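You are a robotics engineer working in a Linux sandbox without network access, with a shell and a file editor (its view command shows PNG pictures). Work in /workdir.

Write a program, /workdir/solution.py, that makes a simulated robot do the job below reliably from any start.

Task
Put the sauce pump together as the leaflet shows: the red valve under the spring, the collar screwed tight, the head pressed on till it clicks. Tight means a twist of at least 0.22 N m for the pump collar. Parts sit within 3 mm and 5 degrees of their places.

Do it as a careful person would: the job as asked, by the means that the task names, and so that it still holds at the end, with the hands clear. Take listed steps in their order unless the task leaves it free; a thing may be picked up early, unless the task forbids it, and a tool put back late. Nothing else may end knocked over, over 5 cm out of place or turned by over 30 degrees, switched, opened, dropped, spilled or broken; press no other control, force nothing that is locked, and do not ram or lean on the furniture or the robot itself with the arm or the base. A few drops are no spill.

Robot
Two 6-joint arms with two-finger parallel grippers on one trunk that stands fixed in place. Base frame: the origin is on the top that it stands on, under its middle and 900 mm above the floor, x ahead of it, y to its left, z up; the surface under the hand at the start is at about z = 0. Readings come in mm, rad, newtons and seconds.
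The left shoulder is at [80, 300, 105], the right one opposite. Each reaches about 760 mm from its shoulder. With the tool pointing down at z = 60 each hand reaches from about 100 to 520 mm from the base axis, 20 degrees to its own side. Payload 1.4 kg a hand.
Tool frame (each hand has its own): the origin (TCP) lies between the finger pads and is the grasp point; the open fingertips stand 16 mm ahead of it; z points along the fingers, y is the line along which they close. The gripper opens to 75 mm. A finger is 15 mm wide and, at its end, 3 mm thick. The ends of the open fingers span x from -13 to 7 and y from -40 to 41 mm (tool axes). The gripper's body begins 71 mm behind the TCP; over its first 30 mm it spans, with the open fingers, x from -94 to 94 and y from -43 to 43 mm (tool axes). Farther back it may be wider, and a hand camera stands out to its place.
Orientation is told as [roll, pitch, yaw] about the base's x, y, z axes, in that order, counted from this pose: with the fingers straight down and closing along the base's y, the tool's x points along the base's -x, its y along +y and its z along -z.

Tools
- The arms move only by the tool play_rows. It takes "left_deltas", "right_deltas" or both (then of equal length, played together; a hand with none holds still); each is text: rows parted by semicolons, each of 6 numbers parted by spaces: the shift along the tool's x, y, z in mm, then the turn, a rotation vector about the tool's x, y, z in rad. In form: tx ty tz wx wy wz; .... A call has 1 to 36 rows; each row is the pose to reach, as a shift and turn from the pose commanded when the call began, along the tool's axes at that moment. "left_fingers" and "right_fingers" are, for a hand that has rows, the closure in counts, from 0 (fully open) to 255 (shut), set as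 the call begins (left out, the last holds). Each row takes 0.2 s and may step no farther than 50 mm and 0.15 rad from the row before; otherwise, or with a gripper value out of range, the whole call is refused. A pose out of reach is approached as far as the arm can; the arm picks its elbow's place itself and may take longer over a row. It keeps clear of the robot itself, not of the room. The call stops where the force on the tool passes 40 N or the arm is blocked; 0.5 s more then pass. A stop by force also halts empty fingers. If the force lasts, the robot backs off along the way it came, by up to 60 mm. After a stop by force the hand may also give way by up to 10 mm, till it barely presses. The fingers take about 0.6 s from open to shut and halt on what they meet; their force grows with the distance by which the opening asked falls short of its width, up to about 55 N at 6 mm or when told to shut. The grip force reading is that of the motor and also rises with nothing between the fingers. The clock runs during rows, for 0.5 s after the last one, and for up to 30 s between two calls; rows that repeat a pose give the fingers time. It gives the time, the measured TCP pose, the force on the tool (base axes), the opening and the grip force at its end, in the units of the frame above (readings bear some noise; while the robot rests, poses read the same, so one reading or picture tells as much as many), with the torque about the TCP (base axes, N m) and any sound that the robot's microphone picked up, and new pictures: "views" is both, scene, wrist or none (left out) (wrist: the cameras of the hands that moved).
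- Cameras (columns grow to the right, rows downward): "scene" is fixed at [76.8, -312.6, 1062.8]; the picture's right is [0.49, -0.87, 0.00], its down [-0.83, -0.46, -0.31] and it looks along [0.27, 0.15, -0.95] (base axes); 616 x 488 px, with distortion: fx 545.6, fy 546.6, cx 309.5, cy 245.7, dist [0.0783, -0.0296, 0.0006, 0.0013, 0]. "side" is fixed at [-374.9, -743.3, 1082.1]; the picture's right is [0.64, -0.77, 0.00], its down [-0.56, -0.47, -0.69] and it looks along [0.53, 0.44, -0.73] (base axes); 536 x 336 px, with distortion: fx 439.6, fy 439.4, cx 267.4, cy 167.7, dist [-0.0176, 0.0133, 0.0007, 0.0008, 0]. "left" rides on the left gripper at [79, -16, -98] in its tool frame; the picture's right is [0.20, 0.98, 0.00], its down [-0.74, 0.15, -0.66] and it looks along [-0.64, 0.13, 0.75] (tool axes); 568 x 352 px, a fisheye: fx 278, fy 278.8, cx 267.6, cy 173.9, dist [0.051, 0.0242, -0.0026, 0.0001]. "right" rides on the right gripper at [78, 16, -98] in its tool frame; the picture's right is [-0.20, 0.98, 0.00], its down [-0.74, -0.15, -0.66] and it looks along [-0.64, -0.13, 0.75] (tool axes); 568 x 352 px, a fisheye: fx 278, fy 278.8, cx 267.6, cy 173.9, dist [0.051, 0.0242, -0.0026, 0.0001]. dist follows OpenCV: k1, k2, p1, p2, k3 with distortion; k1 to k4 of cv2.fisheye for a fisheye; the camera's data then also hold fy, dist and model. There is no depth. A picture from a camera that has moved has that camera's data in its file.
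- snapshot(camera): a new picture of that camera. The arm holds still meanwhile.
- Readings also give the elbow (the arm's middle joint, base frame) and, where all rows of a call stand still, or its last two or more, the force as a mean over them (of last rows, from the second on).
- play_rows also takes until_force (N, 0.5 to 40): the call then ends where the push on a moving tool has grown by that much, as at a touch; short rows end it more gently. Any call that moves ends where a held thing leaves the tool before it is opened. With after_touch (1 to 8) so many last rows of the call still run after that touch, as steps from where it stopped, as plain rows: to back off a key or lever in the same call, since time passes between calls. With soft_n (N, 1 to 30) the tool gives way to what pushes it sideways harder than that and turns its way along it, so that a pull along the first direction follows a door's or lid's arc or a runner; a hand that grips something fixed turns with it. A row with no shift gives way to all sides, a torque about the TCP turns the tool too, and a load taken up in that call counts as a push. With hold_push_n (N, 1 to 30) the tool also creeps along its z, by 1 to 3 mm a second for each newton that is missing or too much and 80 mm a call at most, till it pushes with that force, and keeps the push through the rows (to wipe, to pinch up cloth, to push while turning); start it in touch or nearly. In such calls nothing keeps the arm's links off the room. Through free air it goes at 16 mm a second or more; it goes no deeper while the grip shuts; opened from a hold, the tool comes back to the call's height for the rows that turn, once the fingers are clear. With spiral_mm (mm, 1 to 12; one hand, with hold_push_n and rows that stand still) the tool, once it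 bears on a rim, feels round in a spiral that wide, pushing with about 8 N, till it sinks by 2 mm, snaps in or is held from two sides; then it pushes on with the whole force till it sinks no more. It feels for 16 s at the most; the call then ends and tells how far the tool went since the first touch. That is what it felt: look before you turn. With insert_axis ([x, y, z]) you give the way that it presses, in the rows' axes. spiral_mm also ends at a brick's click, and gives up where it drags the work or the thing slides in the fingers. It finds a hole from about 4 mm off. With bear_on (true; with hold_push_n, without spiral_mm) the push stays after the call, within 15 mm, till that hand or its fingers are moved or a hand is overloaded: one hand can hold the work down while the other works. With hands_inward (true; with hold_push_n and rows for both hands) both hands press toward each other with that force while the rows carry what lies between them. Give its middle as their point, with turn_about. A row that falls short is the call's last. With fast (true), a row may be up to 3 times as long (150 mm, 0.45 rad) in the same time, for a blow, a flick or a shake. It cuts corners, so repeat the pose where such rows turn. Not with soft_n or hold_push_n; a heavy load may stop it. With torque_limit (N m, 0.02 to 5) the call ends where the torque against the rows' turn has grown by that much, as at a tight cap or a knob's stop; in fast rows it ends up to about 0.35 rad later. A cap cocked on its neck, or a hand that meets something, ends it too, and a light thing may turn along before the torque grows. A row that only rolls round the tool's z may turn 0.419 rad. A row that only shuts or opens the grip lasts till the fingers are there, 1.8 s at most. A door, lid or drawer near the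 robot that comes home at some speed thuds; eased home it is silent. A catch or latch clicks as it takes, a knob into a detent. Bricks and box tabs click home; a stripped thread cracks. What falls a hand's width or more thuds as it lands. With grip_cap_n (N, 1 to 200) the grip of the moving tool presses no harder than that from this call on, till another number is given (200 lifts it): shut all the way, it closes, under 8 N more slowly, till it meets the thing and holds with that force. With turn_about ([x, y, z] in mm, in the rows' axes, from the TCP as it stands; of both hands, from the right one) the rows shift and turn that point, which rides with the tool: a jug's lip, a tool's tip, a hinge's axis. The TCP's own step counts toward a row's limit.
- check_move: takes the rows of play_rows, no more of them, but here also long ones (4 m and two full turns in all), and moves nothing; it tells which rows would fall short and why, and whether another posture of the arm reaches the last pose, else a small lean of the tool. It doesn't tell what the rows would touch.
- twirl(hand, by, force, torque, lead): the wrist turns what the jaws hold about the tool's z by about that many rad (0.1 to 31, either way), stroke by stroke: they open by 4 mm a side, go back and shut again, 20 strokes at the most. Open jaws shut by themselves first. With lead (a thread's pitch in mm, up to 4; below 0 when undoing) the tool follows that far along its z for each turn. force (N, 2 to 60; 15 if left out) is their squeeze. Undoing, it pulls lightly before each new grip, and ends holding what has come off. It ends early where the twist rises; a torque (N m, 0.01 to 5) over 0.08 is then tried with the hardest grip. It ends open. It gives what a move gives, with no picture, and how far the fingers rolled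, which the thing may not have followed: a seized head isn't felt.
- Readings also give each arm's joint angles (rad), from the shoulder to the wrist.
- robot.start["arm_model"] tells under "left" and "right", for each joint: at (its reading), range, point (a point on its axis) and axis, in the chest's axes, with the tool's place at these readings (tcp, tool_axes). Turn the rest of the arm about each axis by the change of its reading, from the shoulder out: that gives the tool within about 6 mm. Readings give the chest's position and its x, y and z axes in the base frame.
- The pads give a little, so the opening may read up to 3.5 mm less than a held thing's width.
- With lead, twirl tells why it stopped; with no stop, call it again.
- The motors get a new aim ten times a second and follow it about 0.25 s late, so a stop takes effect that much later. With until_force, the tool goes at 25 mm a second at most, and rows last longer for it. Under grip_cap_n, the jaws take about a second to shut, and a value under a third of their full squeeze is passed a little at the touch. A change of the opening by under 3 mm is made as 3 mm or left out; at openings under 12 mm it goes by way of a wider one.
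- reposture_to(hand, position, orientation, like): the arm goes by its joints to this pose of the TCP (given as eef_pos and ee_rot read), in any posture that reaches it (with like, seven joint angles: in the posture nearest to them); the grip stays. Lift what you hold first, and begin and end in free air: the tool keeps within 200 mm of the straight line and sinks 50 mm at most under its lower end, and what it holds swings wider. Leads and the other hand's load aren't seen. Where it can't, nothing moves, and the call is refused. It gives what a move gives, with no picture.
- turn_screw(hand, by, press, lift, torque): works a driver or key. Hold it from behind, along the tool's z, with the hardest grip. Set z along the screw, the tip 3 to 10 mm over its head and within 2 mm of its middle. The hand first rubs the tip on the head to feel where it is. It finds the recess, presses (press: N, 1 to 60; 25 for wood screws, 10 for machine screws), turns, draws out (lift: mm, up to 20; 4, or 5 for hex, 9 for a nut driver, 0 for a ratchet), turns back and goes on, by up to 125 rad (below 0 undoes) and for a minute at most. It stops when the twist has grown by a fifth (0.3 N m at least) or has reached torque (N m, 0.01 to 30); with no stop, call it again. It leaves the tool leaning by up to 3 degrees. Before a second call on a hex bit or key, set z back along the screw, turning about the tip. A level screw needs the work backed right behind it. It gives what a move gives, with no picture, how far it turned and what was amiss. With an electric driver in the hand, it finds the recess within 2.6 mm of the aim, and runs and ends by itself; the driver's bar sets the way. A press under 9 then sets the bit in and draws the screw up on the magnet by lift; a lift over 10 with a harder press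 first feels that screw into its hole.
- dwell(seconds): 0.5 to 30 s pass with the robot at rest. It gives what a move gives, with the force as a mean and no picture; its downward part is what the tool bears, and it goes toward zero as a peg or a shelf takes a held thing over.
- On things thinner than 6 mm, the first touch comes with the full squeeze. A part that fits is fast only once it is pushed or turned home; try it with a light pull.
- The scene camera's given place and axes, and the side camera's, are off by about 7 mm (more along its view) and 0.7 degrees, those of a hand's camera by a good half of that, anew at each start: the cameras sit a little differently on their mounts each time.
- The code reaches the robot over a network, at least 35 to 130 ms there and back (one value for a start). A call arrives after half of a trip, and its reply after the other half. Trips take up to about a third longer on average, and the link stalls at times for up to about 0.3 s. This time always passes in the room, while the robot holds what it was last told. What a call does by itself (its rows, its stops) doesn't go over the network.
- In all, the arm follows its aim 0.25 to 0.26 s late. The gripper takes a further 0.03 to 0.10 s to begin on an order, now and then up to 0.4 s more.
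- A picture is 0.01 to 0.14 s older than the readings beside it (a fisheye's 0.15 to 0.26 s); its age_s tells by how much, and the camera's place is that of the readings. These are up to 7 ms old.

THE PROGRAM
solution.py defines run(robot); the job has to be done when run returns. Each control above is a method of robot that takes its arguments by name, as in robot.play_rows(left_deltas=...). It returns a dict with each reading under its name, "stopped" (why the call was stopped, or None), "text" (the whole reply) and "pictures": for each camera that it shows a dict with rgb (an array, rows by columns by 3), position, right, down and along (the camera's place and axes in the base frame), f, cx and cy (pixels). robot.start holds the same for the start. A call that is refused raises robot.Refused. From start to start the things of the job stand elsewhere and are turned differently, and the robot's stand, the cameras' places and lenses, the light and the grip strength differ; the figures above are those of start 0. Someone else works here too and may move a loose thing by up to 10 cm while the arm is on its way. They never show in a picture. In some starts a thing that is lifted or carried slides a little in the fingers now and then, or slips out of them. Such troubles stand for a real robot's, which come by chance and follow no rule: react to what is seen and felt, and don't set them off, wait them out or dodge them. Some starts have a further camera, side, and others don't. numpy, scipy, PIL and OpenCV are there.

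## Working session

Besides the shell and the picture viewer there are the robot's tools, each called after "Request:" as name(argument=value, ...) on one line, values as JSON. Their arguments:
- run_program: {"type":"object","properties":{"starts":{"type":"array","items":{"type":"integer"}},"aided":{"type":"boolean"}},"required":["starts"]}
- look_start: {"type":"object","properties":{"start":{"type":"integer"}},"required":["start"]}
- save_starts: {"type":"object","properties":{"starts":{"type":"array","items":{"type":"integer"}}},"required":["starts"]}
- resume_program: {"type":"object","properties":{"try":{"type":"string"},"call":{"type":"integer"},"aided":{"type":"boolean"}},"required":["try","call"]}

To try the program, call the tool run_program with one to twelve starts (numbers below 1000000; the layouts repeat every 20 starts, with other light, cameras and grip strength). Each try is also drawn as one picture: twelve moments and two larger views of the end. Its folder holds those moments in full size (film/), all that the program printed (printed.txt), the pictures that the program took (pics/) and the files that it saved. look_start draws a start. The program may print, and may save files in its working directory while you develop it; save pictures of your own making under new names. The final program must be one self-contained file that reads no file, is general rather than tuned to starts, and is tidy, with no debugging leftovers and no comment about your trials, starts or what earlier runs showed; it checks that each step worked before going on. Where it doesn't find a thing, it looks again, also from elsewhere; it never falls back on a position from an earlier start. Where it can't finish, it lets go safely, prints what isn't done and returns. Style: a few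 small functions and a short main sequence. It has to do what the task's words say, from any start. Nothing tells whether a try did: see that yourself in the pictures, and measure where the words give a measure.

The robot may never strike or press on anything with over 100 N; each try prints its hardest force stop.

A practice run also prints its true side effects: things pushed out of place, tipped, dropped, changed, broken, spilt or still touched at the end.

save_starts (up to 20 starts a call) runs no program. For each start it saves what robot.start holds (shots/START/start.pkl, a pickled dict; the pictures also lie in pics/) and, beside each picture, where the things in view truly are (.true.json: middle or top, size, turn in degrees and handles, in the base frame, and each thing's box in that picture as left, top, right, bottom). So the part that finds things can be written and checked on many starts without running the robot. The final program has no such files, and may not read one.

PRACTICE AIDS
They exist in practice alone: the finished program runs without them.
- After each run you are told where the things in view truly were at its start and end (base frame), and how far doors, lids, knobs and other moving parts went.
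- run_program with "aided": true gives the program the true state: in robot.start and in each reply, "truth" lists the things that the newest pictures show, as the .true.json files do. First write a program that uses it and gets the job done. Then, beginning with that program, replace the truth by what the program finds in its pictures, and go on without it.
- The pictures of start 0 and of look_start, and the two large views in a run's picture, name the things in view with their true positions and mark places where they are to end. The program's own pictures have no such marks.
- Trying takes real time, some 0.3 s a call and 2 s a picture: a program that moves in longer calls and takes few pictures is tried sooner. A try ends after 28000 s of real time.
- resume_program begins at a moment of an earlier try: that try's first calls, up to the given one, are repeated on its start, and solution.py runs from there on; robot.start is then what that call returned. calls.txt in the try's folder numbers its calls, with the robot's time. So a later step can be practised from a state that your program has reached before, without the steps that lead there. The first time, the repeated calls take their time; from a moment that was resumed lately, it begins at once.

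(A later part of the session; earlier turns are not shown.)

Request:
run_program(starts=[380,381,382,383,384,385,386,388,389,392])

```text
start 380: the program ran to its end; ended at 2007 s after 1228 calls; force stops 0; side effects: none; picture: runs/059_start380/film.png
truly, at the start (base frame, mm): sauce crock middle [231.0, -177.0, 62.0], turned 142.0 degrees; crock lid middle [196.0, 52.0, 25.0], turned -110.0 degrees; pump barrel middle [390.0, -32.0, 60.0], turned -131.0 degrees; foot valve middle [451.0, 67.0, 8.0], turned -56.0 degrees; return spring middle [399.0, -411.0, 35.0], turned 125.0 degrees; pump plunger middle [360.0, -295.0, 60.0], turned -90.0 degrees; portion ring middle [378.0, -461.0, 18.0], turned -32.0 degrees; portion ring middle [328.0, -412.0, 18.0], turned -130.0 degrees; pump collar middle [408.0, -189.0, 25.0], turned 128.0 degrees; pump head middle [181.0, -395.0, 24.0], turned -146.0 degrees; cup of grounds middle [320.0, 330.0, 33.0], turned -90.0 degrees; roasted bean jar middle [360.0, 200.0, 50.0], turned -90.0 degrees; print key middle [543.0, -310.0, 79.0], slid to -0.0 (shut 0.0, open 3.0); label printer middle [560.0, -270.0, 51.0], turned -90.0 degrees; pump drying board middle [285.0, -170.0, 14.0], turned -90.0 degrees; label printer cover middle [611.0, -270.0, 91.0], turned to -0.0 degrees (shut 0.0, open 95.0)
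truly, at the end (base frame, mm): sauce crock middle [235.0, -175.0, 62.0], turned 142.0 degrees; crock lid middle [235.0, -175.0, 119.0], turned -128.0 degrees; pump barrel middle [236.0, -174.0, 94.0], turned 177.0 degrees; foot valve middle [236.0, -174.0, 60.0], turned -117.0 degrees; return spring middle [235.0, -174.0, 91.0], turned -177.0 degrees; pump plunger middle [235.0, -174.0, 161.0], turned -112.0 degrees; portion ring middle [236.0, -174.0, 164.0], turned 20.0 degrees; portion ring middle [236.0, -174.0, 152.0], turned -154.0 degrees; pump collar middle [235.0, -175.0, 133.0], turned 37.0 degrees; pump head middle [250.0, -155.0, 213.0], turned 141.0 degrees; teal t-shirt middle [48.0, 584.0, 32.0], its own corners (two of the hem, then the upper outer ends) [[-31.0, 579.0, 1.0], [41.0, 589.0, 1.0], [98.0, 486.0, 1.0], [-7.0, 661.0, 1.0]], the middle of its top edge [132.0, 562.0, 5.0], 20% lying open; bench brush middle [200.0, 520.0, 7.0], turned -82.0 degrees; sample pouch middle [270.0, -680.0, 6.0]; probe thermometer middle [199.0, 293.0, 9.0], turned -100.0 degrees; new lot bean jar middle [370.0, 580.0, 50.0], turned -90.0 degrees; sample pouch middle [270.0, -795.0, 6.0]
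truly, parts that move: print key slides from 0 (shut) to 3 (open) mm: -0 at the start, -0 to -0 on the way, -0 at the end; label printer cover turns from 0 (shut) to 95 (open) degrees: -0 at the start, -0 to -0 on the way, -0 at the end; grinder crank turns from 0 (shut) to 360 (open) degrees: -0 at the start, -0 to -0 on the way, -0 at the end; sealer jaw turns from -24 (shut) to 0 (open) degrees: -24 at the start, -24 to -24 on the way, -24 at the end
The lid is in its place.
The barrel is in its place.
The valve is in its place.
The spring is in its place.
The plunger is in its place.
The collar is in its place.
The first ring is in its place.
The second ring is in its place.
The head is in its place.
The pump is together.

start 381: the program ran to its end; ended at 2007 s after 1221 calls; force stops 0; side effects: none; picture: runs/059_start381/film.png
truly, at the start (base frame, mm): sauce crock middle [310.0, -70.0, 62.0], turned -90.0 degrees; crock lid middle [277.0, 113.0, 25.0], turned -86.0 degrees; pump barrel middle [453.0, 190.0, 60.0], turned 104.0 degrees; foot valve middle [323.0, 203.0, 20.0], turned 2.0 degrees; return spring middle [409.0, -47.0, 35.0], turned 174.0 degrees; pump plunger middle [410.0, -195.0, 60.0], turned -90.0 degrees; portion ring middle [213.0, -163.0, 18.0], turned 48.0 degrees; portion ring middle [327.0, -393.0, 12.0], turned -178.0 degrees; pump collar middle [295.0, -227.0, 25.0], turned 14.0 degrees; pump head middle [445.0, -368.0, 24.0], turned 44.0 degrees; roasted bean jar middle [410.0, 300.0, 50.0], turned -90.0 degrees; cup of grounds middle [370.0, 430.0, 33.0], turned -90.0 degrees; print key middle [593.0, -210.0, 79.0], slid to -0.0 (shut 0.0, open 3.0); probe thermometer middle [249.0, 393.0, 9.0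], turned -100.0 degrees; sauce pump leaflet middle [603.0, 157.0, 133.0], turned -87.0 degrees; pump drying board middle [335.0, -70.0, 14.0], turned -90.0 degrees
truly, at the end (base frame, mm): sauce crock middle [313.0, -71.0, 62.0], turned -90.0 degrees; crock lid middle [313.0, -70.0, 119.0], turned -90.0 degrees; pump barrel middle [314.0, -70.0, 94.0], turned 30.0 degrees; foot valve middle [314.0, -70.0, 60.0], turned -85.0 degrees; return spring middle [314.0, -71.0, 91.0], turned -83.0 degrees; pump plunger middle [313.0, -70.0, 161.0], turned -121.0 degrees; portion ring middle [313.0, -70.0, 152.0], turned 93.0 degrees; portion ring middle [313.0, -70.0, 164.0], turned -105.0 degrees; pump collar middle [313.0, -70.0, 133.0], turned -46.0 degrees; pump head middle [289.0, -70.0, 213.0], turned -91.0 degrees; teal t-shirt middle [98.0, 684.0, 32.0], its own corners (two of the hem, then the upper outer ends) [[19.0, 679.0, 1.0], [91.0, 689.0, 1.0], [148.0, 586.0, 1.0], [43.0, 761.0, 1.0]], the middle of its top edge [182.0, 662.0, 5.0], 20% lying open; bench brush middle [250.0, 620.0, 7.0], turned -82.0 degrees; sample pouch middle [320.0, -580.0, 6.0]; probe thermometer middle [249.0, 393.0, 9.0], turned -100.0 degrees; sample pouch middle [320.0, -695.0, 6.0]; cup of grounds middle [370.0, 430.0, 33.0], turned -90.0 degrees
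truly, parts that move: print key slides from 0 (shut) to 3 (open) mm: -0 at the start, -0 to -0 on the way, -0 at the end; label printer cover turns from 0 (shut) to 95 (open) degrees: -0 at the start, -0 to -0 on the way, -0 at the end; sealer jaw turns from -24 (shut) to 0 (open) degrees: -24 at the start, -24 to -24 on the way, -24 at the end; grinder crank turns from 0 (shut) to 360 (open) degrees: -0 at the start, -0 to -0 on the way, -0 at the end; sealer timer dial turns from 0 (shut) to 100 (open) degrees: 0 at the start, 0 to 0 on the way, 0 at the end
The lid is in its place.
The barrel is in its place.
The valve is in its place.
Looking again, as the spring has swivelled in the fingers.
Looking again, as the spring has swivelled in the fingers.
The spring is in its place.
The plunger is in its place.
The collar is in its place.
The first ring is in its place.
The second ring is in its place.
The head is in its place.
The pump is together.

start 382: the program ran to its end; ended at 1915 s after 982 calls; force stops 0; side effects: none; picture: runs/059_start382/film.png
truly, at the start (base frame, mm): sauce crock middle [236.0, 4.0, 62.0], turned -17.0 degrees; crock lid middle [217.0, 285.0, 25.0], turned -119.0 degrees; pump barrel middle [343.0, 290.0, 60.0], turned 28.0 degrees; foot valve middle [413.0, 249.0, 20.0], turned 77.0 degrees; return spring middle [433.0, -102.0, 35.0], turned -26.0 degrees; pump plunger middle [387.0, -110.0, 60.0], turned -90.0 degrees; portion ring middle [344.0, -66.0, 18.0], turned 148.0 degrees; portion ring middle [456.0, 117.0, 12.0], turned -89.0 degrees; pump collar middle [223.0, -131.0, 25.0], turned 99.0 degrees; pump head middle [415.0, -4.0, 24.0], turned -142.0 degrees; roasted bean jar middle [410.0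, 400.0, 50.0], turned -90.0 degrees; sauce pump leaflet middle [605.0, 282.0, 133.0], turned -87.0 degrees; sample pouch middle [320.0, -480.0, 6.0]; cup of grounds middle [370.0, 530.0, 33.0], turned -90.0 degrees; sealer jaw middle [640.0, -401.0, 160.0], turned to -24.0 degrees (shut -24.0, open 0.0); print key middle [593.0, -110.0, 79.0], slid to -0.0 (shut 0.0, open 3.0)
truly, at the end (base frame, mm): sauce crock middle [237.0, 5.0, 62.0], turned -18.0 degrees; crock lid middle [238.0, 6.0, 119.0], turned 162.0 degrees; pump barrel middle [238.0, 5.0, 94.0], turned -64.0 degrees; foot valve middle [238.0, 5.0, 60.0], turned -30.0 degrees; return spring middle [239.0, 6.0, 91.0], turned -92.0 degrees; pump plunger middle [238.0, 5.0, 161.0], turned -126.0 degrees; portion ring middle [238.0, 6.0, 152.0], turned 103.0 degrees; portion ring middle [238.0, 5.0, 164.0], turned 7.0 degrees; pump collar middle [238.0, 6.0, 133.0], turned 10.0 degrees; pump head middle [230.0, -18.0, 212.0], turned -17.0 degrees; teal t-shirt middle [98.0, 784.0, 32.0], its own corners (two of the hem, then the upper outer ends) [[19.0, 779.0, 1.0], [91.0, 789.0, 1.0], [148.0, 686.0, 1.0], [43.0, 861.0, 1.0]], the middle of its top edge [182.0, 762.0, 5.0], 20% lying open; probe thermometer middle [249.0, 493.0, 9.0], turned -100.0 degrees; bench brush middle [250.0, 720.0, 7.0], turned -82.0 degrees; sample pouch middle [320.0, -595.0, 6.0]; sample pouch middle [320.0, -480.0, 6.0]; cup of grounds middle [370.0, 530.0, 33.0], turned -90.0 degrees
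truly, parts that move: sealer jaw turns from -24 (shut) to 0 (open) degrees: -24 at the start, -24 to -24 on the way, -24 at the end; print key slides from 0 (shut) to 3 (open) mm: -0 at the start, -0 to -0 on the way, -0 at the end; label printer cover turns from 0 (shut) to 95 (open) degrees: -0 at the start, -0 to -0 on the way, -0 at the end; grinder crank turns from 0 (shut) to 360 (open) degrees: -0 at the start, -0 to -0 on the way, -0 at the end; sealer timer dial turns from 0 (shut) to 100 (open) degrees: 0 at the start, 0 to 0 on the way, 0 at the end
The lid is in its place.
The barrel is in its place.
The valve is in its place.
The spring is in its place.
The plunger is in its place.
The collar is in its place.
The first ring is in its place.
Looking again, as something is in the fingers' way.
Looking again, as something is in the fingers' way.
The second ring is in its place.
The head is in its place.
The pump is together.

start 383: the program ran to its end; ended at 2476 s after 1394 calls; force stops 1, the hardest at 44 N; side effects: none; picture: runs/059_start383/film.png
truly, at the start (base frame, mm): sauce crock middle [343.0, -122.0, 62.0], turned -19.0 degrees; crock lid middle [272.0, 42.0, 25.0], turned -8.0 degrees; pump barrel middle [311.0, 169.0, 60.0], turned 29.0 degrees; foot valve middle [432.0, 126.0, 20.0], turned -26.0 degrees; return spring middle [490.0, -329.0, 9.0], turned -91.0 degrees; pump plunger middle [410.0, -245.0, 60.0], turned -90.0 degrees; portion ring middle [214.0, -335.0, 18.0], turned -76.0 degrees; portion ring middle [436.0, -412.0, 18.0], turned 86.0 degrees; pump collar middle [210.0, -222.0, 25.0], turned -177.0 degrees; pump head middle [300.0, -365.0, 24.0], turned -92.0 degrees; roasted bean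 jar middle [410.0, 250.0, 50.0], turned -90.0 degrees; cup of grounds middle [370.0, 380.0, 33.0], turned -90.0 degrees; print key middle [593.0, -260.0, 79.0], slid to -0.0 (shut 0.0, open 3.0); probe thermometer middle [249.0, 343.0, 9.0], turned -100.0 degrees; pump drying board middle [335.0, -120.0, 14.0], turned -90.0 degrees; label printer middle [610.0, -220.0, 51.0], turned -90.0 degrees
truly, at the end (base frame, mm): sauce crock middle [348.0, -121.0, 62.0], turned -18.0 degrees; crock lid middle [348.0, -121.0, 119.0], turned -17.0 degrees; pump barrel middle [348.0, -121.0, 94.0], turned -21.0 degrees; foot valve middle [348.0, -121.0, 60.0], turned -118.0 degrees; return spring middle [348.0, -120.0, 91.0], turned -100.0 degrees; pump plunger middle [348.0, -121.0, 161.0], turned -141.0 degrees; portion ring middle [348.0, -121.0, 152.0], turned 26.0 degrees; portion ring middle [348.0, -121.0, 164.0], turned 84.0 degrees; pump collar middle [348.0, -121.0, 133.0], turned 171.0 degrees; pump head middle [340.0, -144.0, 213.0], turned -18.0 degrees; teal t-shirt middle [98.0, 634.0, 32.0], its own corners (two of the hem, then the upper outer ends) [[19.0, 629.0, 1.0], [91.0, 639.0, 1.0], [148.0, 536.0, 1.0], [43.0, 711.0, 1.0]], the middle of its top edge [182.0, 612.0, 5.0], 20% lying open; bench brush middle [250.0, 570.0, 7.0], turned -82.0 degrees; probe thermometer middle [249.0, 343.0, 9.0], turned -100.0 degrees; sample pouch middle [320.0, -630.0, 6.0]; sample pouch middle [320.0, -745.0, 6.0]; cup of grounds middle [370.0, 380.0, 33.0], turned -90.0 degrees
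truly, parts that move: print key slides from 0 (shut) to 3 (open) mm: -0 at the start, -0 to -0 on the way, -0 at the end; label printer cover turns from 0 (shut) to 95 (open) degrees: -0 at the start, -0 to -0 on the way, -0 at the end; sealer jaw turns from -24 (shut) to 0 (open) degrees: -24 at the start, -24 to -24 on the way, -24 at the end; grinder crank turns from 0 (shut) to 360 (open) degrees: -0 at the start, -0 to -0 on the way, -0 at the end
The lid is in its place.
The barrel is in its place.
The valve is in its place.
Looking again, as the spring has swivelled in the fingers.
Looking again, as the left arm was stopped on its way.
Looking again, as the fingers did not close on the part as they should.
Looking again, as the spring is not where it was.
Looking again, as the spring slipped out of the fingers.
The spring is in its place.
The plunger is in its place.
The collar is in its place.
The first ring is in its place.
The second ring is in its place.
The head is in its place.
The pump is together.

start 384: the program ran to its end; ended at 1599 s after 861 calls; force stops 0; side effects: none; picture: runs/059_start384/film.png
truly, at the start (base frame, mm): sauce crock middle [274.0, -208.0, 62.0], turned -117.0 degrees; crock lid middle [236.0, 59.0, 25.0], turned 16.0 degrees; pump barrel middle [499.0, 118.0, 33.0], turned -104.0 degrees; foot valve middle [345.0, -25.0, 20.0], turned 112.0 degrees; return spring middle [432.0, -296.0, 35.0], turned 152.0 degrees; pump plunger middle [405.0, -256.0, 60.0], turned -89.0 degrees; portion ring middle [394.0, -433.0, 18.0], turned 128.0 degrees; portion ring middle [418.0, -217.0, 18.0], turned -79.0 degrees; pump collar middle [424.0, -71.0, 25.0], turned 60.0 degrees; pump head middle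 [283.0, -368.0, 24.0], turned -173.0 degrees; roasted bean jar middle [410.0, 250.0, 50.0], turned -90.0 degrees; cup of grounds middle [370.0, 380.0, 33.0], turned -90.0 degrees; print key middle [593.0, -260.0, 79.0], slid to -0.0 (shut 0.0, open 3.0); probe thermometer middle [249.0, 343.0, 9.0], turned -100.0 degrees; pump drying board middle [328.0, -132.0, 14.0], turned -89.0 degrees; label printer middle [610.0, -220.0, 51.0], turned -90.0 degrees
truly, at the end (base frame, mm): sauce crock middle [277.0, -208.0, 62.0], turned -117.0 degrees; crock lid middle [278.0, -208.0, 119.0], turned -27.0 degrees; pump barrel middle [278.0, -208.0, 94.0], turned -109.0 degrees; foot valve middle [278.0, -208.0, 60.0], turned 117.0 degrees; return spring middle [278.0, -208.0, 91.0], turned 110.0 degrees; pump plunger middle [277.0, -209.0, 161.0], turned -133.0 degrees; portion ring middle [277.0, -209.0, 164.0], turned -116.0 degrees; portion ring middle [277.0, -209.0, 152.0], turned -147.0 degrees; pump collar middle [278.0, -208.0, 133.0], turned 37.0 degrees; pump head middle [255.0, -198.0, 212.0], turned -116.0 degrees; probe thermometer middle [249.0, 343.0, 9.0], turned -100.0 degrees; sample pouch middle [320.0, -630.0, 6.0]; sample pouch middle [320.0, -745.0, 6.0]; cup of grounds middle [370.0, 380.0, 33.0], turned -90.0 degrees; new lot bean jar middle [420.0, 630.0, 50.0], turned -90.0 degrees
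truly, parts that move: print key slides from 0 (shut) to 3 (open) mm: -0 at the start, -0 to -0 on the way, -0 at the end; label printer cover turns from 0 (shut) to 95 (open) degrees: -0 at the start, -0 to -0 on the way, -0 at the end; sealer jaw turns from -24 (shut) to 0 (open) degrees: -24 at the start, -24 to -24 on the way, -24 at the end; grinder crank turns from 0 (shut) to 360 (open) degrees: -0 at the start, -0 to -0 on the way, -0 at the end
The lid is in its place.
The barrel is in its place.
The valve is in its place.
The spring is in its place.
The plunger is in its place.
The collar is in its place.
The first ring is in its place.
The second ring is in its place.
The head is in its place.
The pump is together.

start 385: the program ran to its end; ended at 1620 s after 885 calls; force stops 0; side effects: none; picture: runs/059_start385/film.png
truly, at the start (base frame, mm): sauce crock middle [351.0, -259.0, 62.0], turned 98.0 degrees; crock lid middle [260.0, -6.0, 25.0], turned 177.0 degrees; pump barrel middle [421.0, 13.0, 60.0], turned 70.0 degrees; foot valve middle [404.0, -157.0, 20.0], turned 112.0 degrees; return spring middle [387.0, -417.0, 35.0], turned 109.0 degrees; pump plunger middle [406.0, -350.0, 60.0], turned -92.0 degrees; portion ring middle [202.0, -389.0, 18.0], turned -78.0 degrees; portion ring middle [407.0, -522.0, 18.0], turned 159.0 degrees; pump collar middle [229.0, -332.0, 25.0], turned -103.0 degrees; pump head middle [469.0, -348.0, 22.0], turned -24.0 degrees; roasted bean jar middle [410.0, 150.0, 50.0], turned -90.0 degrees; cup of grounds middle [370.0, 280.0, 33.0], turned -90.0 degrees; probe thermometer middle [249.0, 243.0, 9.0], turned -100.0 degrees; sample pouch middle [320.0, -730.0, 6.0]; grinder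 crank middle [570.0, 451.0, 159.0], turned to -0.0 degrees (shut 0.0, open 360.0); bench brush middle [250.0, 470.0, 7.0], turned -82.0 degrees
truly, at the end (base frame, mm): sauce crock middle [354.0, -259.0, 62.0], turned 98.0 degrees; crock lid middle [354.0, -258.0, 119.0], turned -172.0 degrees; pump barrel middle [355.0, -259.0, 94.0], turned 18.0 degrees; foot valve middle [355.0, -259.0, 60.0], turned -166.0 degrees; return spring middle [355.0, -258.0, 91.0], turned 119.0 degrees; pump plunger middle [355.0, -258.0, 161.0], turned -128.0 degrees; portion ring middle [354.0, -258.0, 152.0], turned 22.0 degrees; portion ring middle [354.0, -258.0, 164.0], turned 170.0 degrees; pump collar middle [354.0, -258.0, 133.0], turned -29.0 degrees; pump head middle [378.0, -255.0, 213.0], turned 97.0 degrees; teal t-shirt middle [98.0, 534.0, 32.0], its own corners (two of the hem, then the upper outer ends) [[19.0, 529.0, 1.0], [91.0, 539.0, 1.0], [148.0, 436.0, 1.0], [43.0, 611.0, 1.0]], the middle of its top edge [182.0, 512.0, 5.0], 20% lying open; bench brush middle [250.0, 470.0, 7.0], turned -82.0 degrees; probe thermometer middle [249.0, 243.0, 9.0], turned -100.0 degrees; sample pouch middle [320.0, -730.0, 6.0]
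truly, parts that move: grinder crank turns from 0 (shut) to 360 (open) degrees: -0 at the start, -0 to -0 on the way, -0 at the end; print key slides from 0 (shut) to 3 (open) mm: -0 at the start, -0 to -0 on the way, -0 at the end; label printer cover turns from 0 (shut) to 95 (open) degrees: -0 at the start, -0 to -0 on the way, -0 at the end; sealer jaw turns from -24 (shut) to 0 (open) degrees: -24 at the start, -24 to -24 on the way, -24 at the end
The lid is in its place.
The barrel is in its place.
The valve is in its place.
The spring is in its place.
The plunger is in its place.
The collar is in its place.
The first ring is in its place.
The second ring is in its place.
The head is in its place.
The pump is together.

start 386: the program ran to its end; ended at 1426 s after 860 calls; force stops 0; side effects: none; picture: runs/059_start386/film.png
truly, at the start (base frame, mm): sauce crock middle [395.0, -165.0, 62.0], turned 13.0 degrees; crock lid middle [288.0, -9.0, 25.0], turned 91.0 degrees; pump barrel middle [386.0, -1.0, 60.0], turned -67.0 degrees; foot valve middle [451.0, -43.0, 20.0], turned 90.0 degrees; return spring middle [243.0, -307.0, 35.0], turned 166.0 degrees; pump plunger middle [410.0, -295.0, 60.0], turned -90.0 degrees; portion ring middle [457.0, -352.0, 18.0], turned -88.0 degrees; portion ring middle [235.0, -369.0, 18.0], turned 18.0 degrees; pump collar middle [300.0, -355.0, 25.0], turned 33.0 degrees; pump head middle [305.0, -457.0, 24.0], turned 10.0 degrees; cup of grounds middle [370.0, 330.0, 33.0], turned -90.0 degrees; roasted bean jar middle [410.0, 200.0, 50.0], turned -90.0 degrees; pump drying board middle [335.0, -170.0, 14.0], turned -90.0 degrees; probe thermometer middle [249.0, 293.0, 9.0], turned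 -100.0 degrees; print key middle [593.0, -310.0, 79.0], slid to -0.0 (shut 0.0, open 3.0); label printer middle [610.0, -270.0, 51.0], turned -90.0 degrees
truly, at the end (base frame, mm): sauce crock middle [397.0, -164.0, 62.0], turned 13.0 degrees; crock lid middle [397.0, -164.0, 119.0], turned 103.0 degrees; pump barrel middle [396.0, -163.0, 94.0], turned -125.0 degrees; foot valve middle [396.0, -163.0, 60.0], turned 134.0 degrees; return spring middle [397.0, -163.0, 91.0], turned -106.0 degrees; pump plunger middle [396.0, -164.0, 161.0], turned -123.0 degrees; portion ring middle [396.0, -163.0, 164.0], turned -122.0 degrees; portion ring middle [397.0, -163.0, 152.0], turned 1.0 degrees; pump collar middle [397.0, -164.0, 133.0], turned 8.0 degrees; pump head middle [402.0, -187.0, 212.0], turned 13.0 degrees; bench brush middle [250.0, 520.0, 7.0], turned -82.0 degrees; sample pouch middle [320.0, -680.0, 6.0]; probe thermometer middle [249.0, 293.0, 9.0], turned -100.0 degrees; sample pouch middle [320.0, -795.0, 6.0]; cup of grounds middle [370.0, 330.0, 33.0], turned -90.0 degrees
truly, parts that move: print key slides from 0 (shut) to 3 (open) mm: -0 at the start, -0 to -0 on the way, -0 at the end; label printer cover turns from 0 (shut) to 95 (open) degrees: -0 at the start, -0 to -0 on the way, -0 at the end; sealer jaw turns from -24 (shut) to 0 (open) degrees: -24 at the start, -24 to -24 on the way, -24 at the end; grinder crank turns from 0 (shut) to 360 (open) degrees: -0 at the start, -0 to -0 on the way, -0 at the end
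The lid is in its place.
The barrel is in its place.
The valve is in its place.
The spring is in its place.
The plunger is in its place.
The collar is in its place.
The first ring is in its place.
The second ring is in its place.
The head is in its place.
The pump is together.

start 388: the program ran to its end; ended at 1682 s after 872 calls; force stops 0; side effects: none; picture: runs/059_start388/film.png
truly, at the start (base frame, mm): sauce crock middle [318.0, -240.0, 62.0], turned 165.0 degrees; crock lid middle [240.0, 18.0, 25.0], turned 147.0 degrees; pump barrel middle [515.0, -235.0, 16.0], turned -111.0 degrees; foot valve middle [382.0, -143.0, 20.0], turned 10.0 degrees; return spring middle [245.0, -358.0, 35.0], turned 2.0 degrees; pump plunger middle [410.0, -345.0, 60.0], turned -90.0 degrees; portion ring middle [419.0, -279.0, 18.0], turned -107.0 degrees; portion ring middle [482.0, -516.0, 12.0], turned -82.0 degrees; pump collar middle [361.0, -490.0, 25.0], turned -154.0 degrees; pump head middle [285.0, -461.0, 24.0], turned -172.0 degrees; roasted bean jar middle [410.0, 150.0, 50.0], turned -90.0 degrees; cup of grounds middle [370.0, 280.0, 33.0], turned -90.0 degrees; probe thermometer middle [249.0, 243.0, 9.0], turned -100.0 degrees; sample pouch middle [320.0, -730.0, 6.0]; grinder crank middle [570.0, 451.0, 159.0], turned to -0.0 degrees (shut 0.0, open 360.0); bench brush middle [250.0, 470.0, 7.0], turned -82.0 degrees
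truly, at the end (base frame, mm): sauce crock middle [320.0, -239.0, 62.0], turned 165.0 degrees; crock lid middle [320.0, -239.0, 119.0], turned 76.0 degrees; pump barrel middle [321.0, -239.0, 94.0], turned 15.0 degrees; foot valve middle [321.0, -239.0, 60.0], turned 85.0 degrees; return spring middle [321.0, -238.0, 91.0], turned -13.0 degrees; pump plunger middle [320.0, -239.0, 161.0], turned -135.0 degrees; portion ring middle [321.0, -239.0, 152.0], turned 120.0 degrees; portion ring middle [321.0, -239.0, 164.0], turned -136.0 degrees; pump collar middle [320.0, -239.0, 133.0], turned -176.0 degrees; pump head middle [326.0, -216.0, 214.0], turned 166.0 degrees; teal t-shirt middle [98.0, 534.0, 32.0], its own corners (two of the hem, then the upper outer ends) [[19.0, 529.0, 1.0], [91.0, 539.0, 1.0], [148.0, 436.0, 1.0], [43.0, 611.0, 1.0]], the middle of its top edge [182.0, 512.0, 5.0], 20% lying open; bench brush middle [250.0, 470.0, 7.0], turned -82.0 degrees; sample pouch middle [320.0, -730.0, 6.0]; probe thermometer middle [249.0, 243.0, 9.0], turned -100.0 degrees; new lot bean jar middle [420.0, 530.0, 50.0], turned -90.0 degrees
truly, parts that move: grinder crank turns from 0 (shut) to 360 (open) degrees: -0 at the start, -0 to -0 on the way, -0 at the end; print key slides from 0 (shut) to 3 (open) mm: -0 at the start, -0 to -0 on the way, -0 at the end; label printer cover turns from 0 (shut) to 95 (open) degrees: -0 at the start, -0 to -0 on the way, -0 at the end; sealer jaw turns from -24 (shut) to 0 (open) degrees: -24 at the start, -24 to -24 on the way, -24 at the end
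The lid is in its place.
The barrel is in its place.
The valve is in its place.
The spring is in its place.
The plunger is in its place.
The collar is in its place.
The first ring is in its place.
The second ring is in its place.
The head is in its place.
The pump is together.

start 389: the program ran to its end; ended at 1878 s after 975 calls; force stops 1, the hardest at 44 N; side effects: none; picture: runs/059_start389/film.png
truly, at the start (base frame, mm): sauce crock middle [279.0, -126.0, 62.0], turned 98.0 degrees; crock lid middle [210.0, 187.0, 25.0], turned 94.0 degrees; pump barrel middle [500.0, 1.0, 44.0], turned -59.0 degrees; foot valve middle [459.0, 87.0, 20.0], turned 144.0 degrees; return spring middle [428.0, -90.0, 35.0], turned 1.0 degrees; pump plunger middle [410.0, -190.0, 60.0], turned -90.0 degrees; portion ring middle [394.0, -237.0, 18.0], turned 63.0 degrees; portion ring middle [483.0, -261.0, 12.0], turned 87.0 degrees; pump collar middle [456.0, -342.0, 25.0], turned 58.0 degrees; pump head middle [218.0, -276.0, 24.0], turned -146.0 degrees; roasted bean jar middle [410.0, 300.0, 50.0], turned -90.0 degrees; cup of grounds middle [370.0, 430.0, 33.0], turned -90.0 degrees; print key middle [593.0, -210.0, 79.0], slid to -0.0 (shut 0.0, open 3.0); probe thermometer middle [249.0, 393.0, 9.0], turned -100.0 degrees; sauce pump leaflet middle [615.0, 162.0, 133.0], turned -93.0 degrees; pump drying board middle [335.0, -66.0, 14.0], turned -90.0 degrees
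truly, at the end (base frame, mm): sauce crock middle [281.0, -126.0, 62.0], turned 98.0 degrees; crock lid middle [281.0, -126.0, 119.0], turned 8.0 degrees; pump barrel middle [282.0, -125.0, 94.0], turned -28.0 degrees; foot valve middle [282.0, -125.0, 60.0], turned 63.0 degrees; return spring middle [282.0, -126.0, 91.0], turned 13.0 degrees; pump plunger middle [281.0, -126.0, 161.0], turned -126.0 degrees; portion ring middle [282.0, -126.0, 152.0], turned -6.0 degrees; portion ring middle [282.0, -125.0, 164.0], turned 129.0 degrees; pump collar middle [281.0, -126.0, 133.0], turned 59.0 degrees; pump head middle [304.0, -122.0, 214.0], turned 98.0 degrees; teal t-shirt middle [98.0, 684.0, 32.0], its own corners (two of the hem, then the upper outer ends) [[19.0, 679.0, 1.0], [91.0, 689.0, 1.0], [148.0, 586.0, 1.0], [43.0, 761.0, 1.0]], the middle of its top edge [182.0, 662.0, 5.0], 20% lying open; bench brush middle [250.0, 620.0, 7.0], turned -82.0 degrees; probe thermometer middle [249.0, 393.0, 9.0], turned -100.0 degrees; sample pouch middle [320.0, -580.0, 6.0]; sample pouch middle [320.0, -695.0, 6.0]; cup of grounds middle [370.0, 430.0, 33.0], turned -90.0 degrees
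truly, parts that move: print key slides from 0 (shut) to 3 (open) mm: -0 at the start, -0 to -0 on the way, -0 at the end; label printer cover turns from 0 (shut) to 95 (open) degrees: -0 at the start, -0 to -0 on the way, -0 at the end; sealer jaw turns from -24 (shut) to 0 (open) degrees: -24 at the start, -24 to -24 on the way, -24 at the end; grinder crank turns from 0 (shut) to 360 (open) degrees: -0 at the start, -0 to -0 on the way, -0 at the end
The lid is in its place.
The barrel is in its place.
The valve is in its place.
The spring is in its place.
The plunger is in its place.
The collar is in its place.
The first ring is in its place.
Looking again, as something is in the fingers' way.
The second ring is in its place.
The head is in its place.
The pump is together.

start 392: the program ran to its end; ended at 1776 s after 1055 calls; force stops 0; side effects: none; picture: runs/059_start392/film.png
truly, at the start (base frame, mm): sauce crock middle [191.0, -205.0, 60.0], turned 85.0 degrees; crock lid middle [275.0, 108.0, 25.0], turned -22.0 degrees; pump barrel middle [321.0, -33.0, 60.0], turned 81.0 degrees; foot valve middle [496.0, 134.0, 8.0], turned -56.0 degrees; return spring middle [500.0, -31.0, 9.0], turned -96.0 degrees; pump plunger middle [410.0, -195.0, 60.0], turned -90.0 degrees; portion ring middle [302.0, -232.0, 18.0], turned 13.0 degrees; portion ring middle [313.0, -284.0, 18.0], turned 144.0 degrees; pump collar middle [353.0, -96.0, 25.0], turned 11.0 degrees; pump head middle [444.0, -321.0, 24.0], turned 34.0 degrees; roasted bean jar middle [410.0, 300.0, 50.0], turned -90.0 degrees; cup of grounds middle [370.0, 430.0, 33.0], turned -90.0 degrees; print key middle [593.0, -210.0, 79.0], slid to -0.0 (shut 0.0, open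 3.0); probe thermometer middle [249.0, 393.0, 9.0], turned -100.0 degrees; sauce pump leaflet middle [636.0, 173.0, 133.0], turned -83.0 degrees; pump drying board middle [335.0, -70.0, 14.0], turned -90.0 degrees
truly, at the end (base frame, mm): sauce crock middle [244.0, -121.0, 62.0], turned 85.0 degrees; crock lid middle [244.0, -121.0, 119.0], turned -5.0 degrees; pump barrel middle [245.0, -121.0, 94.0], turned 29.0 degrees; foot valve middle [245.0, -121.0, 60.0], turned -104.0 degrees; return spring middle [244.0, -121.0, 91.0], turned 19.0 degrees; pump plunger middle [244.0, -121.0, 161.0], turned -100.0 degrees; portion ring middle [244.0, -121.0, 152.0], turned -35.0 degrees; portion ring middle [244.0, -121.0, 164.0], turned 95.0 degrees; pump collar middle [244.0, -121.0, 133.0], turned 76.0 degrees; pump head middle [268.0, -123.0, 213.0], turned 85.0 degrees; teal t-shirt middle [98.0, 684.0, 32.0], its own corners (two of the hem, then the upper outer ends) [[19.0, 679.0, 1.0], [91.0, 689.0, 1.0], [148.0, 586.0, 1.0], [43.0, 761.0, 1.0]], the middle of its top edge [182.0, 662.0, 5.0], 20% lying open; bench brush middle [250.0, 620.0, 7.0], turned -82.0 degrees; probe thermometer middle [249.0, 393.0, 9.0], turned -100.0 degrees; sample pouch middle [320.0, -580.0, 6.0]; sample pouch middle [320.0, -695.0, 6.0]; cup of grounds middle [370.0, 430.0, 33.0], turned -90.0 degrees
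truly, parts that move: print key slides from 0 (shut) to 3 (open) mm: -0 at the start, -0 to -0 on the way, -0 at the end; label printer cover turns from 0 (shut) to 95 (open) degrees: -0 at the start, -0 to -0 on the way, -0 at the end; sealer jaw turns from -24 (shut) to 0 (open) degrees: -24 at the start, -24 to -24 on the way, -24 at the end; grinder crank turns from 0 (shut) to 360 (open) degrees: -0 at the start, -0 to -0 on the way, -0 at the end; kenya drawer slides from 0 (shut) to 240 (open) mm: 0 at the start, 0 to 0 on the way, 0 at the end
The lid is in its place.
The barrel is in its place.
The valve is in its place.
The spring is in its place.
The plunger is in its place.
The collar is in its place.
The first ring is in its place.
The second ring is in its place.
The head is in its place.
The pump is together.
```

```bash
cd /workdir && cmp solution.py runs/059_start383/solution.py && cmp solution.py final.py && echo same; grep -n -i "open(\|pickle\|truth\|trial\|debug\|start [0-9]\|imwrite\|np.load\|import os\|import sys" solution.py | head; grep -c "print(" solution.py
```

```text
same
5
```

View /workdir/runs/059_start383/film.png

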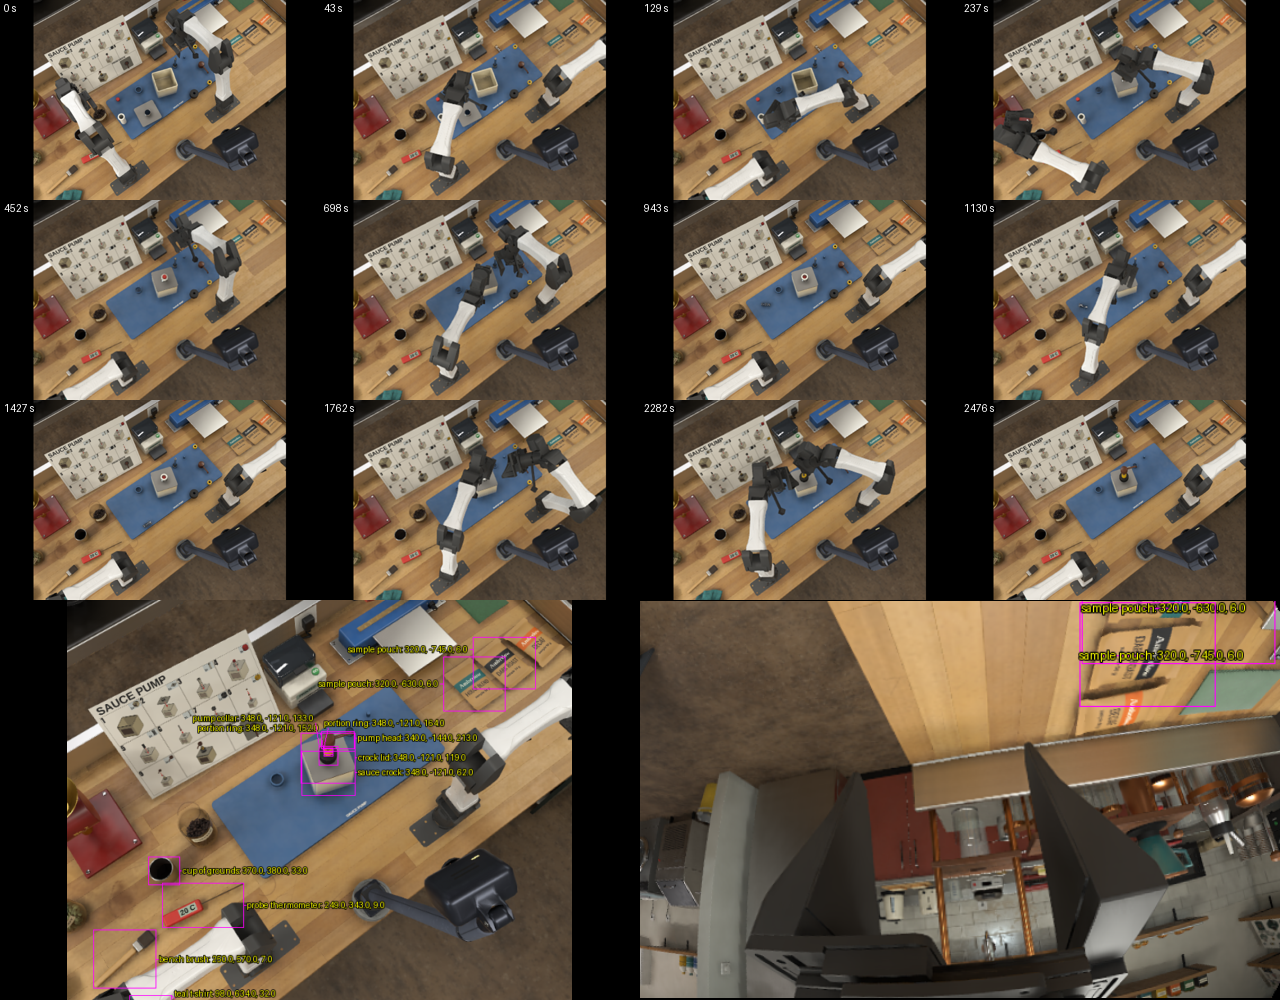

